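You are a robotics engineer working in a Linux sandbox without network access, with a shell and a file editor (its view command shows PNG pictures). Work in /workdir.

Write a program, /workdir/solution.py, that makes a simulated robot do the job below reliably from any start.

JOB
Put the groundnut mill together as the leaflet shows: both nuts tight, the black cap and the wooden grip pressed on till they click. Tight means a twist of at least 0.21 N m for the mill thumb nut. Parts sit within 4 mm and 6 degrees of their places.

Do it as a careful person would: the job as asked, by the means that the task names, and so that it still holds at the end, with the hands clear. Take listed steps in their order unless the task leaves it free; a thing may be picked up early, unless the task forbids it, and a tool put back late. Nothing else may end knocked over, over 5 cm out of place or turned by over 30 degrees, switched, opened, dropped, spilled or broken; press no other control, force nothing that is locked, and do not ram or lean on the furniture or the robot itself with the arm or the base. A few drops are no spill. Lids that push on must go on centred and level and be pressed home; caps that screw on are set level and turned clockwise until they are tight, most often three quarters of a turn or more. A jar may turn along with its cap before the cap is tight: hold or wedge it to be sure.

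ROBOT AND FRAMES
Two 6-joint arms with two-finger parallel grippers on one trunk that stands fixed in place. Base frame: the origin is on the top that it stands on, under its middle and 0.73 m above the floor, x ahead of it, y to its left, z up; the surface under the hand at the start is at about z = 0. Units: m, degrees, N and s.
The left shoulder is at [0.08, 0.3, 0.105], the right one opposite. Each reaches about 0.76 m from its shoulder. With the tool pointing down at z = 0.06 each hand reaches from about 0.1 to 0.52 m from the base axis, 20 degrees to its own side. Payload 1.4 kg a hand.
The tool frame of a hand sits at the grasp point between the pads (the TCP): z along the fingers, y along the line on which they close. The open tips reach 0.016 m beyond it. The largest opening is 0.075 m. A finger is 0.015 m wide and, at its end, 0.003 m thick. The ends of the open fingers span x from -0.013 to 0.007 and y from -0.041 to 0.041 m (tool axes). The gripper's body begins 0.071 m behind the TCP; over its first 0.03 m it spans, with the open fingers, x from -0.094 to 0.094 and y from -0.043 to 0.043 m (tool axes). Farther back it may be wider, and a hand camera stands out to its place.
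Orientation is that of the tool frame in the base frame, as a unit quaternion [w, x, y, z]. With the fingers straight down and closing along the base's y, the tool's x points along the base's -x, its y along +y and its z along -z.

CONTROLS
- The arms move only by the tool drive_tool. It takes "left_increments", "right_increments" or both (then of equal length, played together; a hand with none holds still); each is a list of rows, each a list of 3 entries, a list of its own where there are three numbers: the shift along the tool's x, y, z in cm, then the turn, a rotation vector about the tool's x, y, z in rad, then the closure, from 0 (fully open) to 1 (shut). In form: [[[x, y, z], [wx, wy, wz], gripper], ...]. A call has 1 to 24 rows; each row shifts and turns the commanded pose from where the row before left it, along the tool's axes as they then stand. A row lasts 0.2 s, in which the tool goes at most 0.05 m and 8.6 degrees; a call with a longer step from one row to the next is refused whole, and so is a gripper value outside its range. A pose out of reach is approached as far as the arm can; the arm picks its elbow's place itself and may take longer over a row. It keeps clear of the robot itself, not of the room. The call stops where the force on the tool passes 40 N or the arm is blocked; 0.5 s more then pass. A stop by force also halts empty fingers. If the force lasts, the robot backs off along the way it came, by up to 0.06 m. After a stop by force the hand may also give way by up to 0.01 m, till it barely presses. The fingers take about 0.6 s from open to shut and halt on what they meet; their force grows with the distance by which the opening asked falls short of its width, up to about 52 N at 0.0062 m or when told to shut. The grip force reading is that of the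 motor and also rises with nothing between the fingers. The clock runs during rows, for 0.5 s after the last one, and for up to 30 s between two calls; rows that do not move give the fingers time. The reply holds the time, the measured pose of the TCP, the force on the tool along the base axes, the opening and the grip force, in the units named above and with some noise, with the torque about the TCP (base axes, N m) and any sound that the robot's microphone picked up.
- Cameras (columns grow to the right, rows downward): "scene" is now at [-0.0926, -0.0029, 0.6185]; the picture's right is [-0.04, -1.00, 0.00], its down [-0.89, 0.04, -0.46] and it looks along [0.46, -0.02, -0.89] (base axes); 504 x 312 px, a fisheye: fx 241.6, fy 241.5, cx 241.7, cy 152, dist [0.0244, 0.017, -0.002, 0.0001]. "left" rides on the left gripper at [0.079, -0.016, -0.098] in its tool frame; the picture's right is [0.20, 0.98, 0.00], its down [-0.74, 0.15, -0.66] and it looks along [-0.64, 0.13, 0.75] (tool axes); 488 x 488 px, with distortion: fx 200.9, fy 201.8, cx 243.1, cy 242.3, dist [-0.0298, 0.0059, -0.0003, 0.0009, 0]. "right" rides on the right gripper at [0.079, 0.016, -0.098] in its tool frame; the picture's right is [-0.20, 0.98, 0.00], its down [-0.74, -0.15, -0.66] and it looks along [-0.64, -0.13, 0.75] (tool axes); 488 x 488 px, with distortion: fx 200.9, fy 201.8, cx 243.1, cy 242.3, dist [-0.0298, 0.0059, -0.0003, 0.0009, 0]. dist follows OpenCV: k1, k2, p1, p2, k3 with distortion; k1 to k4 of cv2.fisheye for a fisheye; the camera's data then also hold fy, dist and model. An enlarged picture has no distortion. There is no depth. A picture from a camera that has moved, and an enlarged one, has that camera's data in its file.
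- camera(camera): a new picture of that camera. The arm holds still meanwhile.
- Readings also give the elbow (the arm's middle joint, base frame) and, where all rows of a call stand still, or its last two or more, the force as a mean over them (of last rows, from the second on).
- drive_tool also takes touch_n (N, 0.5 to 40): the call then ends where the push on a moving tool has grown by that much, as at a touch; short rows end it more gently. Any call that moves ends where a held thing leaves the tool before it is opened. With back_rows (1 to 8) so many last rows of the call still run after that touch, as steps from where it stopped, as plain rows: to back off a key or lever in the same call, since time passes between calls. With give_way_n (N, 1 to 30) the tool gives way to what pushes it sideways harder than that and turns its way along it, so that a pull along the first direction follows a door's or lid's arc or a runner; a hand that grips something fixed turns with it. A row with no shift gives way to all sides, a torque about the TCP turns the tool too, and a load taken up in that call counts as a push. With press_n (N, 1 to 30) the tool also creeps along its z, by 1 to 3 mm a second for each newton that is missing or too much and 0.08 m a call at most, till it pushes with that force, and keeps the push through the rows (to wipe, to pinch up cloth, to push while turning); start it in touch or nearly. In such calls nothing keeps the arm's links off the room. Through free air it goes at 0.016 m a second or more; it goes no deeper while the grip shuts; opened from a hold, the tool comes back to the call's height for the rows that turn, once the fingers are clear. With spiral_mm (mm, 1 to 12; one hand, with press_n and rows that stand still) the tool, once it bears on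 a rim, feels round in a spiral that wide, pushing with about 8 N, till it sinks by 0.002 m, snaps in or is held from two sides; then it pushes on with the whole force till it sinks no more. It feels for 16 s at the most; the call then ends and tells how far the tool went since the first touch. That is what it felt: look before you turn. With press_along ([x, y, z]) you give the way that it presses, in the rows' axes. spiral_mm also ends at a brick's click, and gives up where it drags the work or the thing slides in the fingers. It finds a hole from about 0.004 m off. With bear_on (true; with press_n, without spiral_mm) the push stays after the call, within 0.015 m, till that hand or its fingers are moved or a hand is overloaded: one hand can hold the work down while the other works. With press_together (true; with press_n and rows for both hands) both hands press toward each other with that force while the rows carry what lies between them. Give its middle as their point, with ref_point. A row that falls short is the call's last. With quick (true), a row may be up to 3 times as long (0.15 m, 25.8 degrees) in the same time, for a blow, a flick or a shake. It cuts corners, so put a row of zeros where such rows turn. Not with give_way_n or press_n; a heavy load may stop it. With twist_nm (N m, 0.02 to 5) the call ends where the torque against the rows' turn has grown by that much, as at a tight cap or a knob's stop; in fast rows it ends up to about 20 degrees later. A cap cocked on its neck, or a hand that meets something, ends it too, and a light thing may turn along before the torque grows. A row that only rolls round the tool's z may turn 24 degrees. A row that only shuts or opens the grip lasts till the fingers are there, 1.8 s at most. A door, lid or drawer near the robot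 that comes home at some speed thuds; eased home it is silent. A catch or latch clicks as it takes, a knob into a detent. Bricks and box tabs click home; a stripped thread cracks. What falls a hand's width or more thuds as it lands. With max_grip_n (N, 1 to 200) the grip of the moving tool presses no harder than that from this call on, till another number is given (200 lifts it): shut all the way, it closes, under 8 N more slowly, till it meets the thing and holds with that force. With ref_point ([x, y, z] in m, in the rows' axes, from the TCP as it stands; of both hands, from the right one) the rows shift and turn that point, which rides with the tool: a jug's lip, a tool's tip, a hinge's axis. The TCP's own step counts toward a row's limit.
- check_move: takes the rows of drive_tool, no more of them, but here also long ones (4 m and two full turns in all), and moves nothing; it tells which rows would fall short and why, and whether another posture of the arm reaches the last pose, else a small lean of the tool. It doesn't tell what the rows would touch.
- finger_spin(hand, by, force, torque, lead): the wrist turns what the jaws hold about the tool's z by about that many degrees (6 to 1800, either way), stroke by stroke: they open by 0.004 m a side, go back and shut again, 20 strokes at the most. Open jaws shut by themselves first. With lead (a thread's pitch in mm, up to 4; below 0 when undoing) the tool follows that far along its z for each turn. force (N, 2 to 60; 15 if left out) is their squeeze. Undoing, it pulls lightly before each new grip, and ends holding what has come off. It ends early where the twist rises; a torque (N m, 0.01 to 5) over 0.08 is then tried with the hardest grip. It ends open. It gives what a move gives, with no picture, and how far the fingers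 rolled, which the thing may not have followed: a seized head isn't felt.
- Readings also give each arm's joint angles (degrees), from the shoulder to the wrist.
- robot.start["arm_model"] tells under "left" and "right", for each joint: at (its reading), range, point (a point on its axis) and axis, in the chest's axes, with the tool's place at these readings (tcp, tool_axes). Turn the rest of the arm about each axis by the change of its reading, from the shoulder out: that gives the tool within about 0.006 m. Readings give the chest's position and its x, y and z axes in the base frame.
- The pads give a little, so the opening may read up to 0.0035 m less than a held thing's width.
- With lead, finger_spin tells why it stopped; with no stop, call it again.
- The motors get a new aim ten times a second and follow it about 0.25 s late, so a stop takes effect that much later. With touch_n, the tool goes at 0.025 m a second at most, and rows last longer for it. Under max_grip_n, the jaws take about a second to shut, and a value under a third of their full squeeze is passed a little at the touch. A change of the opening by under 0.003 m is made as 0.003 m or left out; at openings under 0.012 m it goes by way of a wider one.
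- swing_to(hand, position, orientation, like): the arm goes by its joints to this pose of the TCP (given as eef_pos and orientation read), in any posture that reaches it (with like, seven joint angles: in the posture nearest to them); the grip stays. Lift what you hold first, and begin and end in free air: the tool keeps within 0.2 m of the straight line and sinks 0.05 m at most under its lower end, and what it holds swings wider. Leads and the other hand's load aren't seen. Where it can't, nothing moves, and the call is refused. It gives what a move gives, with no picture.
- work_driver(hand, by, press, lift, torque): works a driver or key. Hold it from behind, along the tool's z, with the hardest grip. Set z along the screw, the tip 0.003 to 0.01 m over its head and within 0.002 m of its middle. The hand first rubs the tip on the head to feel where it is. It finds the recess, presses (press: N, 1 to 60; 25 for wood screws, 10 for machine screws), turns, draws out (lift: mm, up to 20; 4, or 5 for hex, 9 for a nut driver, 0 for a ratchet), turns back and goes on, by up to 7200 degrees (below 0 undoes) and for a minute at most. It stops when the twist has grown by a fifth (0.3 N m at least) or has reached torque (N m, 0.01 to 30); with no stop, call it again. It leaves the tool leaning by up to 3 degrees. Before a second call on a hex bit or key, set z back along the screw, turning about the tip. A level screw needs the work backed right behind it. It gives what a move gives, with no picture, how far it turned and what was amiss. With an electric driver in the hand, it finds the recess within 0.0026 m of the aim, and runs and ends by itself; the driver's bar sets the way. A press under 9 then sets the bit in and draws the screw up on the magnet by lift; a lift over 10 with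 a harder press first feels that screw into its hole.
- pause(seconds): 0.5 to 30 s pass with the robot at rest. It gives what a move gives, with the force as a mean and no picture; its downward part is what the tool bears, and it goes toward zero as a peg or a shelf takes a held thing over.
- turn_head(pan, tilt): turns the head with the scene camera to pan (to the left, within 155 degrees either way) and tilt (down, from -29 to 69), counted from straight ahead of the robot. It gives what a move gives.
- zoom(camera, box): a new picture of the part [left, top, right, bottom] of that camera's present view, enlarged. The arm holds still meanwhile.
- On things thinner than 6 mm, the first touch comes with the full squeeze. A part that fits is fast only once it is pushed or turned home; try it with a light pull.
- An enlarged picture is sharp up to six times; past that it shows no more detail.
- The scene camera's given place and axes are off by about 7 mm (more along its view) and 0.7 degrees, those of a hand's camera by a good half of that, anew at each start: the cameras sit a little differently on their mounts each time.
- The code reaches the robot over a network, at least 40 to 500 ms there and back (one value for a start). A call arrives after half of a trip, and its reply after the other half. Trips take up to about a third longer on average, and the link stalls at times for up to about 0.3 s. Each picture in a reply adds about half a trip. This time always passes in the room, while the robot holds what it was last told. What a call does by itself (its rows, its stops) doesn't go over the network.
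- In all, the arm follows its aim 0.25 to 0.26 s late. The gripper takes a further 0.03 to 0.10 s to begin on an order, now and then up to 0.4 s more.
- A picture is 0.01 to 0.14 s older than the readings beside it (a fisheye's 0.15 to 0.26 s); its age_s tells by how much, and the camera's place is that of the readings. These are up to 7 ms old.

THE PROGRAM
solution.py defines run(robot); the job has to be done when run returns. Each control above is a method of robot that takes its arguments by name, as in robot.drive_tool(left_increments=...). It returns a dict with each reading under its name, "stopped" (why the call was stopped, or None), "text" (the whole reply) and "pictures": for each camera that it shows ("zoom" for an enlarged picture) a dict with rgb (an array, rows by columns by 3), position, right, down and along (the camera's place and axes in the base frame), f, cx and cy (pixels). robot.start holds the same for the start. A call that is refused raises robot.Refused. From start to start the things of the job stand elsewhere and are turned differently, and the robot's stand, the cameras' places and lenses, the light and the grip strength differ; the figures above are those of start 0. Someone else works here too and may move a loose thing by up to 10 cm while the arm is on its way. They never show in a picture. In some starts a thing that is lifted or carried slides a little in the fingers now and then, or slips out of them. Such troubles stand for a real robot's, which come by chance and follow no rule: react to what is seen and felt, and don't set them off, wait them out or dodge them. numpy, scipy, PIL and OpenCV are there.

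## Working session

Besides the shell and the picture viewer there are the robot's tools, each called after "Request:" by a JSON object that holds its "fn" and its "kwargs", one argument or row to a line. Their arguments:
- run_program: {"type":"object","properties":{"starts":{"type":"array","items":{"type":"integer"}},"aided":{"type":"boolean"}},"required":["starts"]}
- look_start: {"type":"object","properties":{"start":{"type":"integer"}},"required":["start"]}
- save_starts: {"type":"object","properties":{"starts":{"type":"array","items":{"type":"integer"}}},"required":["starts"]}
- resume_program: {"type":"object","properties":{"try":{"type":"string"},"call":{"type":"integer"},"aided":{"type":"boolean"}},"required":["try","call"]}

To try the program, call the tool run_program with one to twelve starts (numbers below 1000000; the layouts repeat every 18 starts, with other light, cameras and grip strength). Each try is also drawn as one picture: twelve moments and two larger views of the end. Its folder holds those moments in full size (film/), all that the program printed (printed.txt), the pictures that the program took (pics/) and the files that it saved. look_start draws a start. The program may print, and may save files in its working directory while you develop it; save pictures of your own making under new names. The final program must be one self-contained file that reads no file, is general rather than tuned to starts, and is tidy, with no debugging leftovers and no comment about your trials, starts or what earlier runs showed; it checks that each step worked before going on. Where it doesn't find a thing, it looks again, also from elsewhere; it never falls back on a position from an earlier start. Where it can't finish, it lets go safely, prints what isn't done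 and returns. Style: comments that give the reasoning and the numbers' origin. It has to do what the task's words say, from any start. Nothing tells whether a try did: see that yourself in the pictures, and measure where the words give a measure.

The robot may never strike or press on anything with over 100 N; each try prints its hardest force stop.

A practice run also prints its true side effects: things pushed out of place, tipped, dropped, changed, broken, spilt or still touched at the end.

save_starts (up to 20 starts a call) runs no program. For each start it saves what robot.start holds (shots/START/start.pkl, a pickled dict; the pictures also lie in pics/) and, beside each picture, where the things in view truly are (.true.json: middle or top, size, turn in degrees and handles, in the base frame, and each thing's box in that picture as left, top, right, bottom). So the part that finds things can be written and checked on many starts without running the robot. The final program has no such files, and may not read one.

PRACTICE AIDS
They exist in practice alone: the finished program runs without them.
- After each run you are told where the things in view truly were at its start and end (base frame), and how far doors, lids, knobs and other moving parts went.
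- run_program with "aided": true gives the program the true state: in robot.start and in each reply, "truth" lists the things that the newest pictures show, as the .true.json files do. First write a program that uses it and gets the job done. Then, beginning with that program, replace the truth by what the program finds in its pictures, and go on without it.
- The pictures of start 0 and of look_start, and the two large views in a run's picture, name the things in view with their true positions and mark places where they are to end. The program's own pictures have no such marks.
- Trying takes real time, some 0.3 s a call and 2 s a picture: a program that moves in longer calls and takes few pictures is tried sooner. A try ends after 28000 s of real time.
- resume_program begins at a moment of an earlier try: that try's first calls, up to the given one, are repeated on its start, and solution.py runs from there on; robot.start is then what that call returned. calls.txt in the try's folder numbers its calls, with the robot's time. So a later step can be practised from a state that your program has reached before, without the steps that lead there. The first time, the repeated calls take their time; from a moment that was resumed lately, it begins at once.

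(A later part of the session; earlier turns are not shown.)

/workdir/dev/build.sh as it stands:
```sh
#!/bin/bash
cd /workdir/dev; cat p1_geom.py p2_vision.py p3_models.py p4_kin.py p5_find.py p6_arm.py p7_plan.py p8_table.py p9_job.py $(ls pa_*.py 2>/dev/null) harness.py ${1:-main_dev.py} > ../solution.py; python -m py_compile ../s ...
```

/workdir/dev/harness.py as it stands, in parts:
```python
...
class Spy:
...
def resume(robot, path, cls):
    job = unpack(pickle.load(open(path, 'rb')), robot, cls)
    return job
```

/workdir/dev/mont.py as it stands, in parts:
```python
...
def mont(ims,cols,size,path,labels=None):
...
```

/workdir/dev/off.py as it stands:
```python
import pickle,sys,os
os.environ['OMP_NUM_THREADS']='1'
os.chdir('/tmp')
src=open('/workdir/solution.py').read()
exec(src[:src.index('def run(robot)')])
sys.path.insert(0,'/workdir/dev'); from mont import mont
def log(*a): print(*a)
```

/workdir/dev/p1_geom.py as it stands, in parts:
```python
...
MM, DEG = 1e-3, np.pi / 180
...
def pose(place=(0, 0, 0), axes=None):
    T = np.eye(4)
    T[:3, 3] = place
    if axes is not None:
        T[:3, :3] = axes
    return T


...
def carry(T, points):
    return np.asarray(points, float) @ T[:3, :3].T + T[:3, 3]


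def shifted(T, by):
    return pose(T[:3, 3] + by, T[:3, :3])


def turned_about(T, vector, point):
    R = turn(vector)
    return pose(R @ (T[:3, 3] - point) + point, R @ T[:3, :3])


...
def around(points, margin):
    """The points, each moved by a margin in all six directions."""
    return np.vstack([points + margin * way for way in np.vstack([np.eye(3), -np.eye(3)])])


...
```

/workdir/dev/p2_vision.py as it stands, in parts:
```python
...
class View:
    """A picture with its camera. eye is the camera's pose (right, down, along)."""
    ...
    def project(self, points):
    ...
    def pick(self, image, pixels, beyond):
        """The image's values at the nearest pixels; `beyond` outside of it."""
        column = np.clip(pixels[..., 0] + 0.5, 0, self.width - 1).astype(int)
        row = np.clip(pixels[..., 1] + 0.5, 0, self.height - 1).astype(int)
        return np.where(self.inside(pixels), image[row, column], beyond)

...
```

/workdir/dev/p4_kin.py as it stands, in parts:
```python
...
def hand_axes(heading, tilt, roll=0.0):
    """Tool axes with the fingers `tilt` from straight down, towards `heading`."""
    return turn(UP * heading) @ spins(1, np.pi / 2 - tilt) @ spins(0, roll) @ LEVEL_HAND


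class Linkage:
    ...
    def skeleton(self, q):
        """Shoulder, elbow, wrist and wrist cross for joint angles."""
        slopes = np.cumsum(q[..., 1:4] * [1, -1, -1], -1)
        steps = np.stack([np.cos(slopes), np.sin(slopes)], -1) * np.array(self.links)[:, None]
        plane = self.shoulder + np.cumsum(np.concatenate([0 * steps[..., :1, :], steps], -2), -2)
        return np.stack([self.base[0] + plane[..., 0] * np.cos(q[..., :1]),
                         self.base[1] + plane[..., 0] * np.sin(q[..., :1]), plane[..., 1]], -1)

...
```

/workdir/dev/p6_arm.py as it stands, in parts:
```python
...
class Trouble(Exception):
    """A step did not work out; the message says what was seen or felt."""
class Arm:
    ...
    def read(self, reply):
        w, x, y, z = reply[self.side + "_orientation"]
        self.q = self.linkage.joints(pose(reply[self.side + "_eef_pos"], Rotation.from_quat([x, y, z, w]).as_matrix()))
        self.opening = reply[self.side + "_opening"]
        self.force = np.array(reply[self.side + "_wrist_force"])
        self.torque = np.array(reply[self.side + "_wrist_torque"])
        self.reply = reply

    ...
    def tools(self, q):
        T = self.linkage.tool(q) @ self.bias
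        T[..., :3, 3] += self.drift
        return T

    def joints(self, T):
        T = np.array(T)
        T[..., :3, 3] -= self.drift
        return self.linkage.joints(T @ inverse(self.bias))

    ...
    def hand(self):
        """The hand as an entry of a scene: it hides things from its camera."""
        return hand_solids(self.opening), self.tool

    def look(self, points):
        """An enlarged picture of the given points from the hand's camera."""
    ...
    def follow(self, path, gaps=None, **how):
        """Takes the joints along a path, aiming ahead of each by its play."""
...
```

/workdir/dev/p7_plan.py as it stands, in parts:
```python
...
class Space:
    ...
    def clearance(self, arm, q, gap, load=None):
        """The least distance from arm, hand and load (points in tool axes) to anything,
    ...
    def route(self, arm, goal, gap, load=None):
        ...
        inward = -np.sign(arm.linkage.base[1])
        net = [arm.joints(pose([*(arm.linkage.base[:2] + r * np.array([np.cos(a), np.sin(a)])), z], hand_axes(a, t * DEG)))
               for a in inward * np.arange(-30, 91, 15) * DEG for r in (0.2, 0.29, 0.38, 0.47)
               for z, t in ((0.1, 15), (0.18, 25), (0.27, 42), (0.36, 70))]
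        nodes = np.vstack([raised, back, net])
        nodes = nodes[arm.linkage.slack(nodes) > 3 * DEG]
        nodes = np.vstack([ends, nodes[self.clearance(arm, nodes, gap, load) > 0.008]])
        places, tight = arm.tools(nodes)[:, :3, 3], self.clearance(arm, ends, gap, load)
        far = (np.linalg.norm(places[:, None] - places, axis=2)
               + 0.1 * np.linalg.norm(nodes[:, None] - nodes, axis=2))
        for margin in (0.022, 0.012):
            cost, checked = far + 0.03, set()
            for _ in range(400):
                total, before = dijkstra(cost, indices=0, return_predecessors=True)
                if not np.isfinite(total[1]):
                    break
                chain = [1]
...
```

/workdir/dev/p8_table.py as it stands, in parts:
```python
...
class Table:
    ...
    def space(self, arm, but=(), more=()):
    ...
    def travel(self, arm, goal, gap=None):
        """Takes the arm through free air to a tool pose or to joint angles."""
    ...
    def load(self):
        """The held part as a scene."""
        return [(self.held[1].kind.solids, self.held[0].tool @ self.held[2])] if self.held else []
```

View /tmp/m.png

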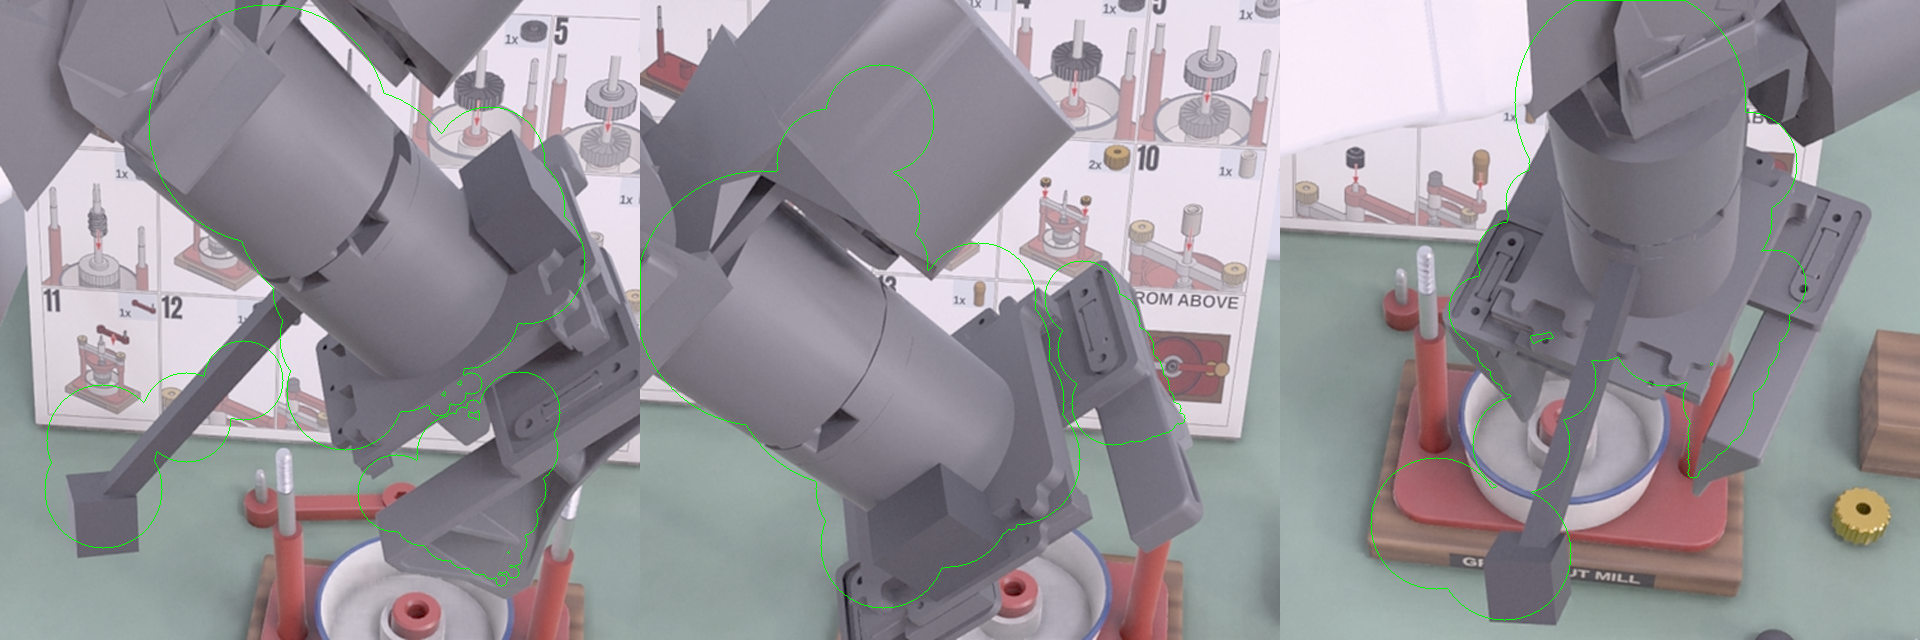

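```bash
cd /workdir/dev
cat > t12.py <<'E'
exec(open('/workdir/dev/off.py').read())
job=resume(None,'/workdir/runs/015_start0/state_1.pkl',Fitter); arm=job.arms[0]
print(job.left_edge, arm.drift, arm.linkage.links, arm.linkage.shoulder, arm.linkage.base)
for (h,t,r) in [(-60,75,0)]:
    q=arm.joints(pose([0.25,0,0.28],hand_axes(h*DEG,t*DEG,r*DEG))); print(q/DEG, arm.linkage.skeleton(q)*1000, job.space(arm).clearance(arm,q[None],0.075))
E
python t12.py; ./lg 017 53 56 xxx | cut -c1-100; ls ../runs/017_start0/film; ./pic 017 640 3 film/0[6-9] film/1
```

```text
0.35400000000000076 [-0.  0. -0.] (0.2640630985200318, 0.2522166727240687, 0.0740103793248724) [0.02 0.1 ] [0.06 0.3  0.06]
[-56.54 119.69 108.11  26.45  -2.85   1.25] [[ 71.13 283.21 104.9 ]
 [ -0.97 392.32 334.31]
 [135.25 186.18 384.91]
 [174.69 126.5  365.91]] [-0.03]
[53] drive l 15 [273.9 -7.2 255. ] F [ 1 0 -4] M [-0.1 -0.07 -0.02] o 74.8 stopped in row 12 (left h
[53] 0 the left arm was stopped on its way: stopped in row 12 (left hand): the arm was blocked (uppe
[54] drive l 21 [275.8 -3.3 244.5] F [ 5 0 -3] M [ 0.02 -0.02 -0.04] o 74.8 stopped in row 5 (left h
[54] 1 the left arm was stopped on its way: stopped in row 5 (left hand): the arm was blocked (upper
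[55] drive l 16 [270.7 -7.2 232.6] F [ 4 -4 -3] M [-0.07 0.01 -0.03] o 74.8 stopped in row 7 (left h
[55] 2 the left arm was stopped on its way: stopped in row 7 (left hand): the arm was blocked (upper
[56] drive l 13 [248.3 -0.8 279.7] F [-3 3 -5] M [-0.01 -0.06 0.08] o 74.8 the left upper arm leant 
[56] travel left q [-54. 91. 61. 81. -12. 17.] t 1.7
00_65s.png
01_71s.png
02_71s.png
03_78s.png
04_78s.png
05_83s.png
06_83s.png
07_88s.png
08_88s.png
09_96s.png
10_96s.png
11_97s.png
6
```

View /tmp/m.png

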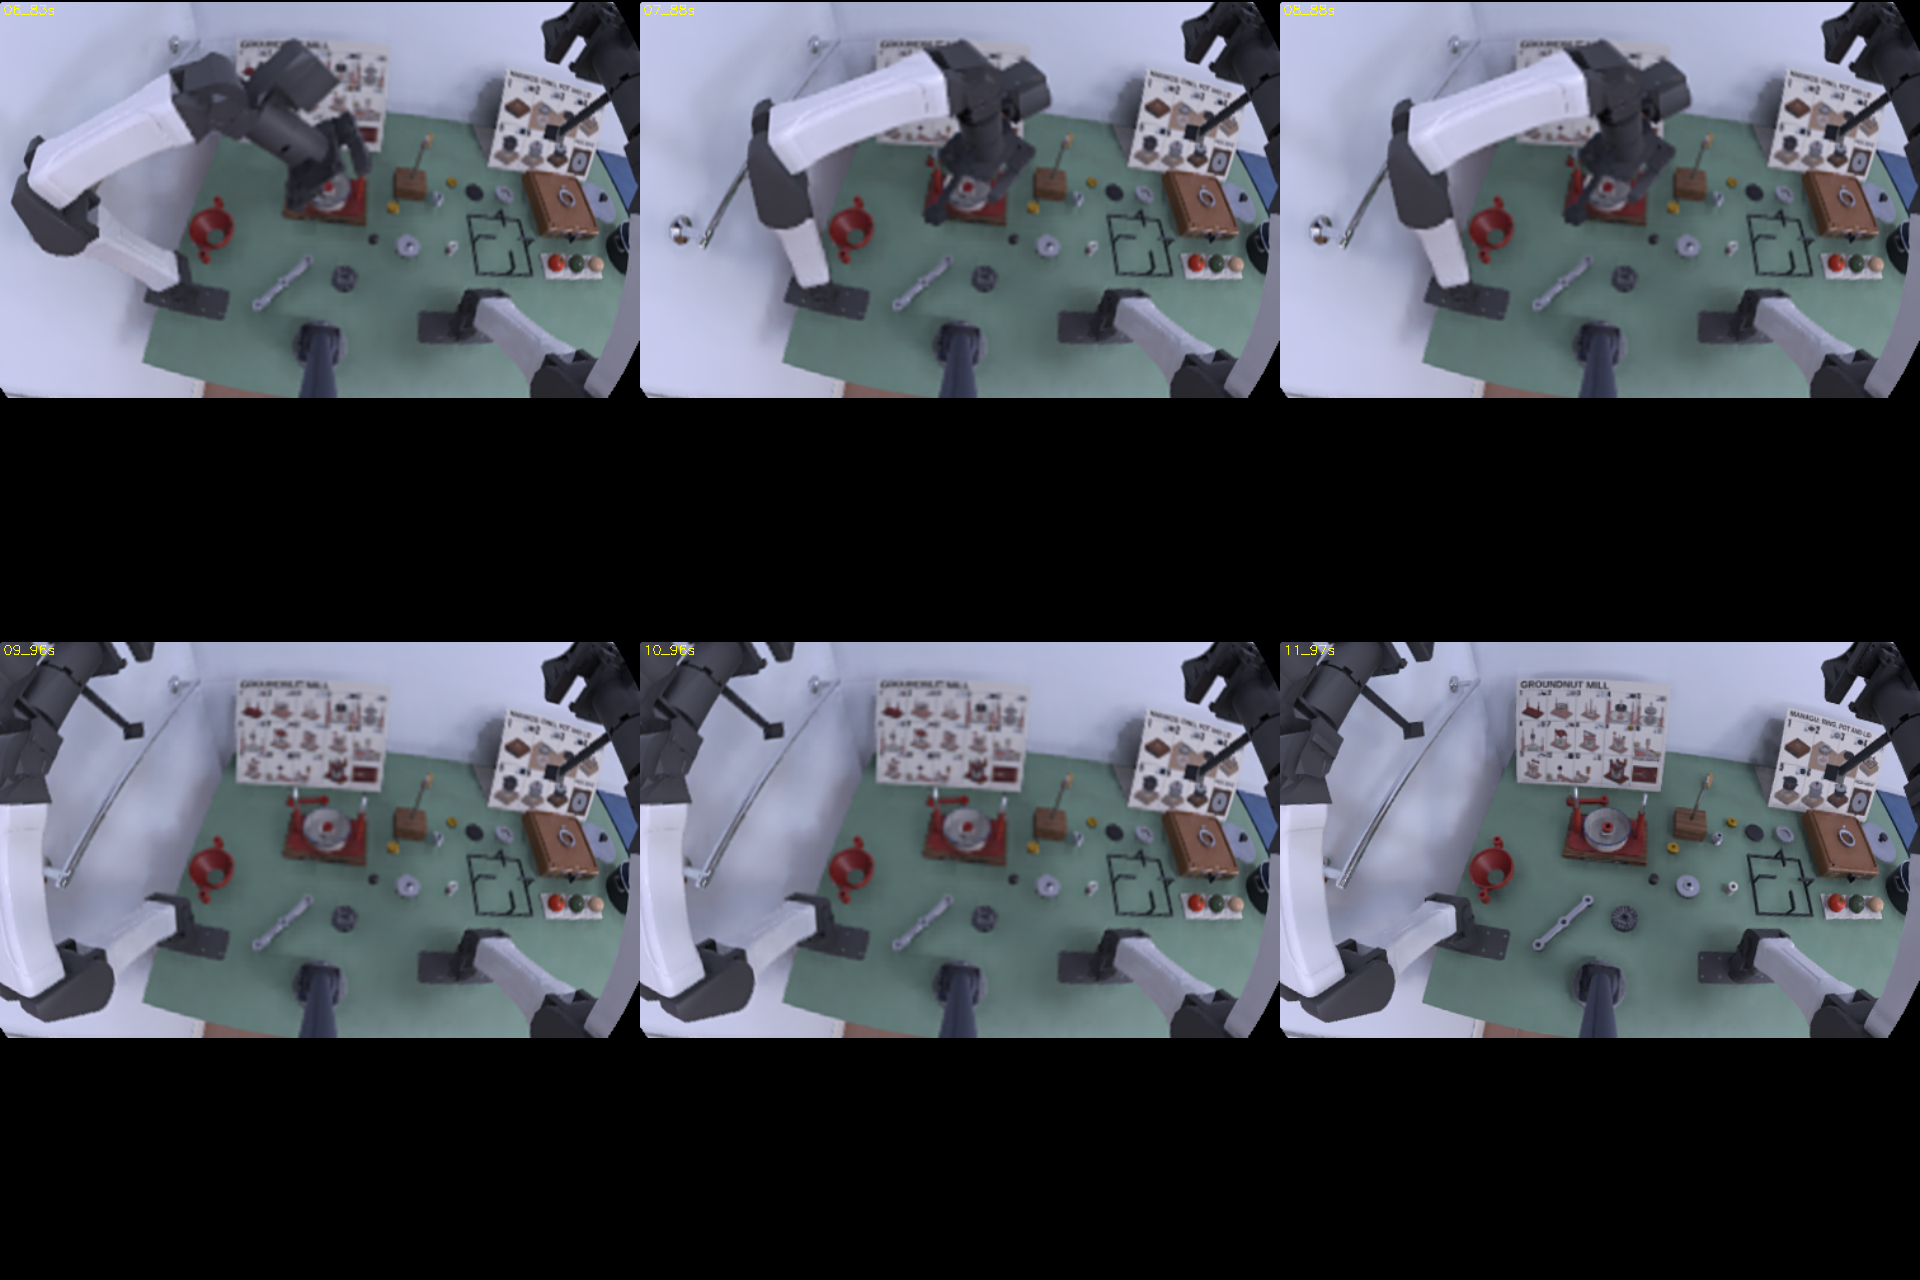

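```bash
cd /workdir/dev; python - <<'E'
s=open('p7_plan.py').read()
s=s.replace('''        far = (np.linalg.norm(places[:, None] - places, axis=2)''','''        if tight[1] < 0:
            raise Trouble(f"there is no room for the {arm.side} arm where it is to go")
        far = (np.linalg.norm(places[:, None] - places, axis=2)''')
open('p7_plan.py','w').write(s)
E
cat > main_x.py <<'E'
def run(robot):
    robot = Spy(robot)
    try:
        job = resume(robot, '/workdir/runs/012_start0/state_0.pkl', Fitter)
        L, R = job.arms
        q = np.array([-8, 100, 75, 25, 0, 0]) * DEG
        job.travel(L, q)
        job.travel(R, pose([0.30, -0.03, 0.47], hand_axes(68 * DEG, 88 * DEG)))
        out = []
        for gap, rolls in ((0.075, range(-110, 111, 22)), (0.02, (90, 45, 0))):
            for r in rolls:
                q[5] = r * DEG
                L.follow(np.linspace(L.q, q, 6)[1:], [gap] * 5)
                v = R.look(around(carry(L.tool, [[-0.044, 0, 0.0], [-0.044, 0, -0.15]]), 0.11))
                out.append((v.rgb, v.focal, v.centre, v.eye, L.tool, L.opening))
        pickle.dump(out, open('hand.pkl', 'wb'))
    except Exception:
        log(traceback.format_exc()); print(traceback.format_exc()[-400:])
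E
./build.sh main_x.py; cat > t12.py <<'E'
exec(open('/workdir/dev/off.py').read())
job=resume(None,'/workdir/runs/012_start0/state_0.pkl',Fitter); L,R=job.arms
q = np.array([-8, 100, 75, 25, 0, 0]) * DEG
print(L.tools(q), L.linkage.low/DEG, L.linkage.high/DEG)
qr=R.joints(pose([0.30, -0.03, 0.47], hand_axes(68 * DEG, 88 * DEG))); print(qr/DEG, job.space(R).clearance(R,qr[None],0.075))
R.lens.eye=R.tools(qr)@R.mount; print(R.lens.project(carry(L.tools(q),[[-0.044,0,0],[-0.044,0,-0.15]])), R.lens.project(carry(R.tools(qr),[[0,0.04,0.016],[0,-0.04,0.016]])))
E
python t12.py
```

```text
[[ 0.    0.14  0.99  0.5 ]
 [ 0.    0.99 -0.14  0.24]
 [-1.    0.    0.    0.43]
 [ 0.    0.    0.    1.  ]] [-173.    -28.01  -11.76  -74.24  -88.   -118.  ] [148.   177.99 161.24 101.76  88.   118.  ]
[ 33.39 105.87  65.32  42.99  34.59  -1.38] [0.04]
[[201.38 142.8 ]
 [278.23 129.3 ]] [[298.87 210.63]
 [186.6  230.19]]
```

Request:
{"fn": "resume_program", "kwargs": {
  "try": "012_start0",
  "call": 14
}}

```text
start 0: the program ran to its end; ended at 53 s after 30 calls; force stops 0; side effects: none; picture: runs/018_start0/film.png
truly, at the start (base frame, m): paste bowl middle [0.405, 0.283, 0.017], turned -98.0 degrees; mill spindle middle [0.418, -0.19, 0.1], turned -92.0 degrees; lower burr middle [0.153, -0.037, 0.008], turned 146.0 degrees; upper burr middle [0.243, -0.178, 0.011], turned -37.0 degrees; feed worm middle [0.384, -0.265, 0.017], turned 147.0 degrees; mill hopper middle [0.219, 0.271, 0.026], turned -176.0 degrees; bridge bar middle [0.127, 0.089, 0.007], turned 143.0 degrees; spacer collar middle [0.243, -0.285, 0.015], turned 36.0 degrees; mill crank middle [0.477, 0.083, 0.021], turned 99.0 degrees; mill thumb nut middle [0.346, -0.145, 0.01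], turned -18.0 degrees; mill thumb nut middle [0.45, -0.318, 0.01], turned 32.0 degrees; spindle cap middle [0.256, -0.098, 0.01], turned -14.0 degrees; crank grip middle [0.603, -0.266, 0.014], turned -25.0 degrees; little burner cap middle [0.425, -0.385, 0.008], turned -90.0 degrees; spindle holder middle [0.418, -0.19, 0.023], turned -92.0 degrees; burner crown middle [0.425, -0.48, 0.011], turned -90.0 degrees
truly, at the end (base frame, m): paste bowl middle [0.405, 0.283, 0.017], turned -98.0 degrees; mill spindle middle [0.418, -0.19, 0.1], turned -92.0 degrees; lower burr middle [0.153, -0.037, 0.008], turned 146.0 degrees; upper burr middle [0.243, -0.178, 0.011], turned -37.0 degrees; feed worm middle [0.384, -0.265, 0.017], turned 147.0 degrees; mill hopper middle [0.219, 0.271, 0.026], turned -176.0 degrees; bridge bar middle [0.127, 0.089, 0.007], turned 143.0 degrees; spacer collar middle [0.243, -0.285, 0.015], turned 36.0 degrees; mill crank middle [0.477, 0.083, 0.021], turned 99.0 degrees; mill thumb nut middle [0.346, -0.145, 0.01], turned -18.0 degrees; mill thumb nut middle [0.45, -0.318, 0.01], turned 32.0 degrees; spindle cap middle [0.256, -0.098, 0.01], turned -14.0 degrees; crank grip middle [0.603, -0.266, 0.014], turned -25.0 degrees; leaflet middle [0.634, 0.094, 0.133], turned -88.0 degrees; mill stand middle [0.355, 0.02, 0.089], turned -90.0 degrees
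```

```bash
cd /workdir/dev; cat > t11.py <<'E'
exec(open('/workdir/dev/off.py').read())
import glob
out=pickle.load(open(glob.glob('/workdir/runs/018*/hand.pkl')[0],'rb'))
def mk(rgb,f,c,eye): return View(dict(rgb=rgb,f=f[0],fy=f[1],cx=c[0],cy=c[1],right=[1,0,0],down=[0,1,0],along=[0,0,1],position=[0,0,0]),eye)
def show(rgb,v,T,o,S=480,balls=hand_balls):
    k=S/rgb.shape[0]; im=cv2.resize(rgb,None,fx=k,fy=k,interpolation=cv2.INTER_CUBIC); im=np.clip(255*(im/255.)**0.6,0,255).astype(np.uint8)
    m=np.zeros(im.shape[:2],np.uint8)
    for b in balls(o):
        P=carry(T,b[:3]); u=v.project(P)[0]*k; r=b[3]*v.focal[0]*k/((P-v.eye[:3,3])@v.eye[:3,2])
        cv2.circle(m,tuple(np.round(u).astype(int)),int(r+.5),1,-1)
    cv2.drawContours(im,cv2.findContours(m,cv2.RETR_LIST,cv2.CHAIN_APPROX_NONE)[0],-1,(0,255,0),1)
    return im
if __name__=='__main__' and len(sys.argv)<2:
    mont([show(rgb,mk(rgb,f,c,eye),T,o) for rgb,f,c,eye,T,o in [out[i] for i in (0,1,3,5,7,9,11,13)]],4,480,'/tmp/m.png')
E
python t11.py
```

```text
(no output)
```

View /tmp/m.png

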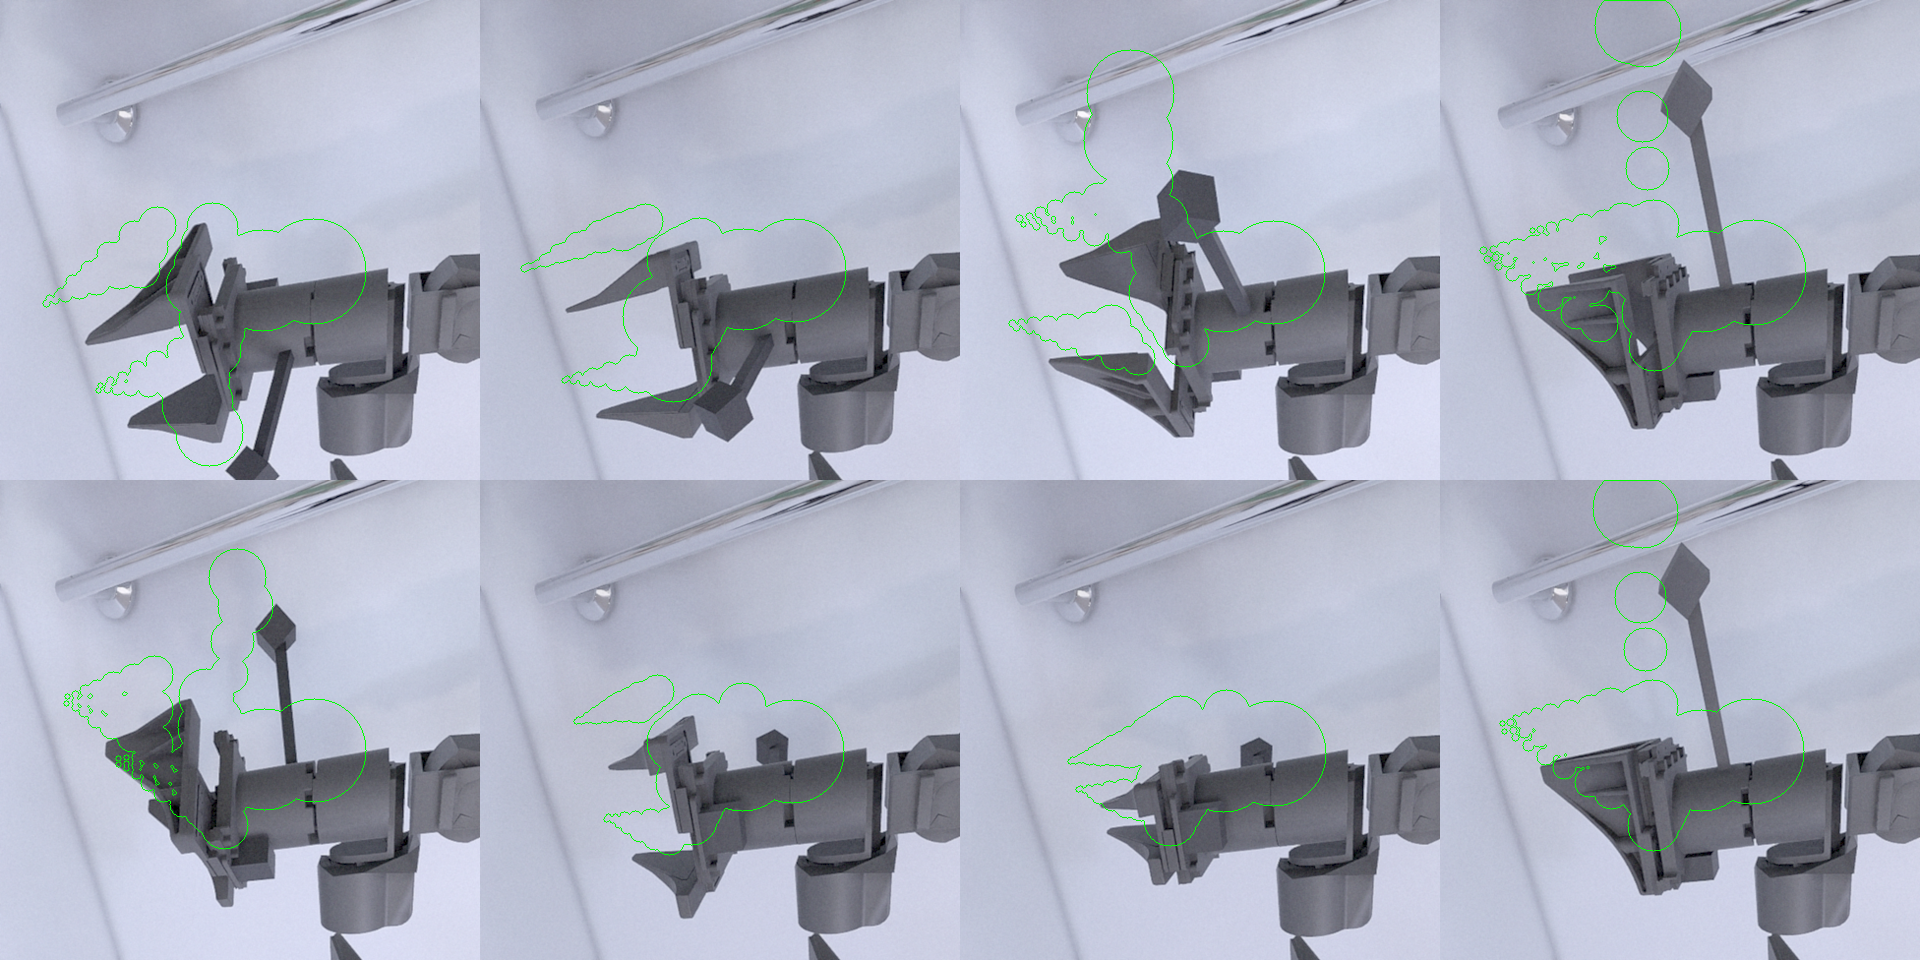

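```bash
cd /workdir/dev; cat > t13.py <<'E'
import sys; sys.argv.append('x')
exec(open('/workdir/dev/t11.py').read())
lab={0:([(87,343),(128,426)],None),1:([(86,311),(118,413)],(245,410)),3:([(100,264),(90,361)],(227,205)),5:([(86,292)],(247,99)),7:([(106,267)],(276,147)),9:([(128,288),(153,376)],(292,267)),11:([(140,325),(147,352)],(296,272))}
T0=out[5][4]; c0=carry(T0,[-0.044,0,0])
def views(x):
    for rgb,f,c,eye,T,o in out:
        E=shifted(turned_about(eye,x[3:6],c0),x[:3]); yield mk(rgb,f,c,E) if x is X else light(f,c,E),T,o
def light(f,c,E):
    v=View.__new__(View); v.focal,v.centre,v.eye,v.model=f,c,E,None; return v
X=None
def res(x):
    r=[]
    for i,(v,T,o) in enumerate(views(x)):
        if i not in lab: continue
        k=480/out[i][0].shape[0]
        tips=v.project(carry(T,[[0.004,s*(o/2+0.001),0.016] for s in (-1,1)]))*k
        for p in lab[i][0]: d=tips-p; r+=list(d[np.argmin(np.linalg.norm(d,axis=1))])
        if lab[i][1]: r+=list(v.project(carry(T,x[6:9]))[0]*k-lab[i][1])
    return np.r_[r,x[3:6]*10]
x=np.r_[0,0,0,0,0,0,0.086,-0.018,-0.107]
for d in ([0.025,0,-0.03],):
    x[:3]=d; s=least_squares(res,x); print(s.cost,s.x*1000,np.abs(s.fun).max())
X=s.x; V=list(views(X)); pickle.dump(X,open('/tmp/X.pkl','wb'))
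g=np.stack(np.meshgrid(np.arange(-110,111,2),np.arange(-90,91,2),np.arange(-180,24,2),indexing='ij'),-1)*MM
votes=np.zeros(g.shape[:3],int)
for v,T,o in V[:11]:
    m=cv2.dilate((v.rgb.mean(2)<0.55*np.median(v.rgb)).astype(np.uint8),np.ones((3,3)))>0
    votes+=~v.pick(m,v.project(carry(T,g.reshape(-1,3))),True).reshape(votes.shape)
P=g[votes==0]/MM
for z in list(range(16,-104,-6))+[-110,-120,-130,-150,-170]:
    Q=P[(np.abs(P[:,2]-z)<0.5)&(P[:,0]<20)]
    if len(Q)==0: continue
    s=f'z {z}: x {Q[:,0].min():.0f}..{Q[:,0].max():.0f} |y|max by x:'
    for a in range(-100,20,15):
        R=Q[(Q[:,0]>=a)&(Q[:,0]<a+15)]; s+=f' {a}:{R[:,1].min():.0f}/{R[:,1].max():.0f}' if len(R) else ''
    print(s)
Q=P[P[:,0]>60]; print('cube',Q.min(0),Q.max(0))
for a in (0,20,40,60): Q=P[(np.abs(P[:,0]-a)<1)&(P[:,2]<-100)]; print('stalk',a,Q.mean(0) if len(Q) else '')
E
python t13.py
```

```text
63.59204969987646 [  15.98  -10.2   -34.82  -84.46   19.78    6.54   86.18  -20.51 -111.46] 3.732366656346869
z 16: x -2..2 |y|max by x: -10:-38/40
z 10: x -10..6 |y|max by x: -10:-42/40 5:-40/40
z 4: x -16..6 |y|max by x: -25:-44/42 -10:-44/42 5:-42/42
z -2: x -22..8 |y|max by x: -25:-44/44 -10:-44/42 5:-42/42
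z -8: x -28..8 |y|max by x: -40:-44/44 -25:-46/46 -10:-46/44 5:-44/44
z -14: x -34..8 |y|max by x: -40:-48/46 -25:-48/48 -10:-48/46 5:-44/44
z -20: x -40..8 |y|max by x: -40:-50/50 -25:-52/52 -10:-50/50 5:-48/48
z -26: x -46..8 |y|max by x: -55:-50/50 -40:-52/52 -25:-54/54 -10:-54/52 5:-50/50
z -32: x -52..8 |y|max by x: -55:-54/54 -40:-58/56 -25:-56/56 -10:-56/54 5:-54/52
z -38: x -62..8 |y|max by x: -70:-56/56 -55:-58/58 -40:-58/60 -25:-58/58 -10:-58/56 5:-56/54
z -44: x -76..8 |y|max by x: -85:-52/-44 -70:-60/58 -55:-58/60 -40:-58/60 -25:-58/60 -10:-58/58 5:-58/56
z -50: x -90..10 |y|max by x: -100:-60/60 -85:-62/60 -70:-60/62 -55:-60/62 -40:-60/62 -25:-60/60 -10:-62/60 5:-60/60
z -56: x -96..10 |y|max by x: -100:-62/62 -85:-62/62 -70:-62/62 -55:-62/62 -40:-62/62 -25:-64/62 -10:-64/62 5:-60/60
z -62: x -96..8 |y|max by x: -100:-62/62 -85:-62/62 -70:-62/62 -55:-64/62 -40:-64/62 -25:-64/62 -10:-64/62 5:-60/60
z -68: x -98..10 |y|max by x: -100:-62/0 -85:-64/52 -70:-64/58 -55:-66/62 -40:-66/62 -25:-58/62 -10:-10/62 5:2/60
z -74: x -98..10 |y|max by x: -100:-44/36 -85:-58/36 -70:-58/56 -55:-32/56 -40:-32/56 -25:-36/58 -10:-38/44 5:-14/42
z -80: x -98..8 |y|max by x: -100:-44/36 -85:-44/36 -70:-40/38 -55:-42/38 -40:-42/40 -25:-40/42 -10:-38/44 5:-22/30
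z -86: x -96..0 |y|max by x: -100:-36/30 -85:-42/36 -70:-36/38 -55:-38/38 -40:-38/38 -25:-38/40 -10:-34/40
z -92: x -94..-8 |y|max by x: -100:-18/16 -85:-24/22 -70:-30/30 -55:-32/32 -40:-30/32 -25:-20/20 -10:6/16
z -98: x -94..-16 |y|max by x: -100:-18/16 -85:-24/22 -70:-24/26 -55:-28/28 -40:-26/26 -25:-18/18
z -110: x -92..-16 |y|max by x: -100:-14/6 -85:-20/12 -70:-24/26 -55:-28/26 -40:-26/26 -25:-18/20
z -120: x -74..18 |y|max by x: -85:-12/12 -70:-24/24 -55:-28/26 -40:-28/26 -25:-18/18 -10:-22/12 5:-20/6
z -130: x -74..-18 |y|max by x: -85:-10/12 -70:-24/24 -55:-28/26 -40:-28/26 -25:-22/18
z -150: x -110..-18 |y|max by x: -100:-18/2 -85:-16/12 -70:-24/24 -55:-26/26 -40:-26/26 -25:-18/18
z -170: x -110..-18 |y|max by x: -100:-16/8 -85:-20/16 -70:-24/24 -55:-26/26 -40:-26/26 -25:-16/18
cube [  62.  -36. -124.] [100.   2. -98.]
stalk 0 [   0.     -3.69 -120.46]
stalk 20 [  20.     -9.48 -119.26]
stalk 40 [  40.    -12.23 -117.5 ]
stalk 60 [  60.    -14.27 -115.53]
```

```bash
cd /workdir; ls dev; wc -l dev/p*.py dev/harness.py dev/main_*.py; cat dev/build.sh
```

```text
build.sh
dbg.py
err.pkl
exp2.py
exp3.py
expA.py
expB.py
expC.py
explib.py
harness.py
kin0.py
layouts.pkl
lg
log005.pkl
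log006.pkl
main_dev.py
main_x.py
models0.py
mont.py
off.py
p1_geom.py
p2_vision.py
p3_models.py
p4_kin.py
p5_find.py
p6_arm.py
p7_plan.py
p8_table.py
p9_job.py
pfit.py
pic
s1.py
s10.py
s11.py
s12.py
s2.py
s3.py
s4.py
s5.py
s6.py
s7.py
s8.py
s9.py
t1.py
t10.py
t11.py
t12.py
t13.py
t2.py
t3.py
t4.py
t5.py
t6.py
t7.py
t8.py
t9.py
  247 dev/p1_geom.py
  182 dev/p2_vision.py
   92 dev/p3_models.py
   88 dev/p4_kin.py
  137 dev/p5_find.py
  162 dev/p6_arm.py
  164 dev/p7_plan.py
  219 dev/p8_table.py
  239 dev/p9_job.py
   45 dev/pfit.py
   97 dev/harness.py
    9 dev/main_dev.py
   18 dev/main_x.py
 1699 total
#!/bin/bash
cd /workdir/dev; cat p1_geom.py p2_vision.py p3_models.py p4_kin.py p5_find.py p6_arm.py p7_plan.py p8_table.py p9_job.py $(ls pa_*.py 2>/dev/null) harness.py ${1:-main_dev.py} > ../solution.py; python -m py_compile ../solution.py
```

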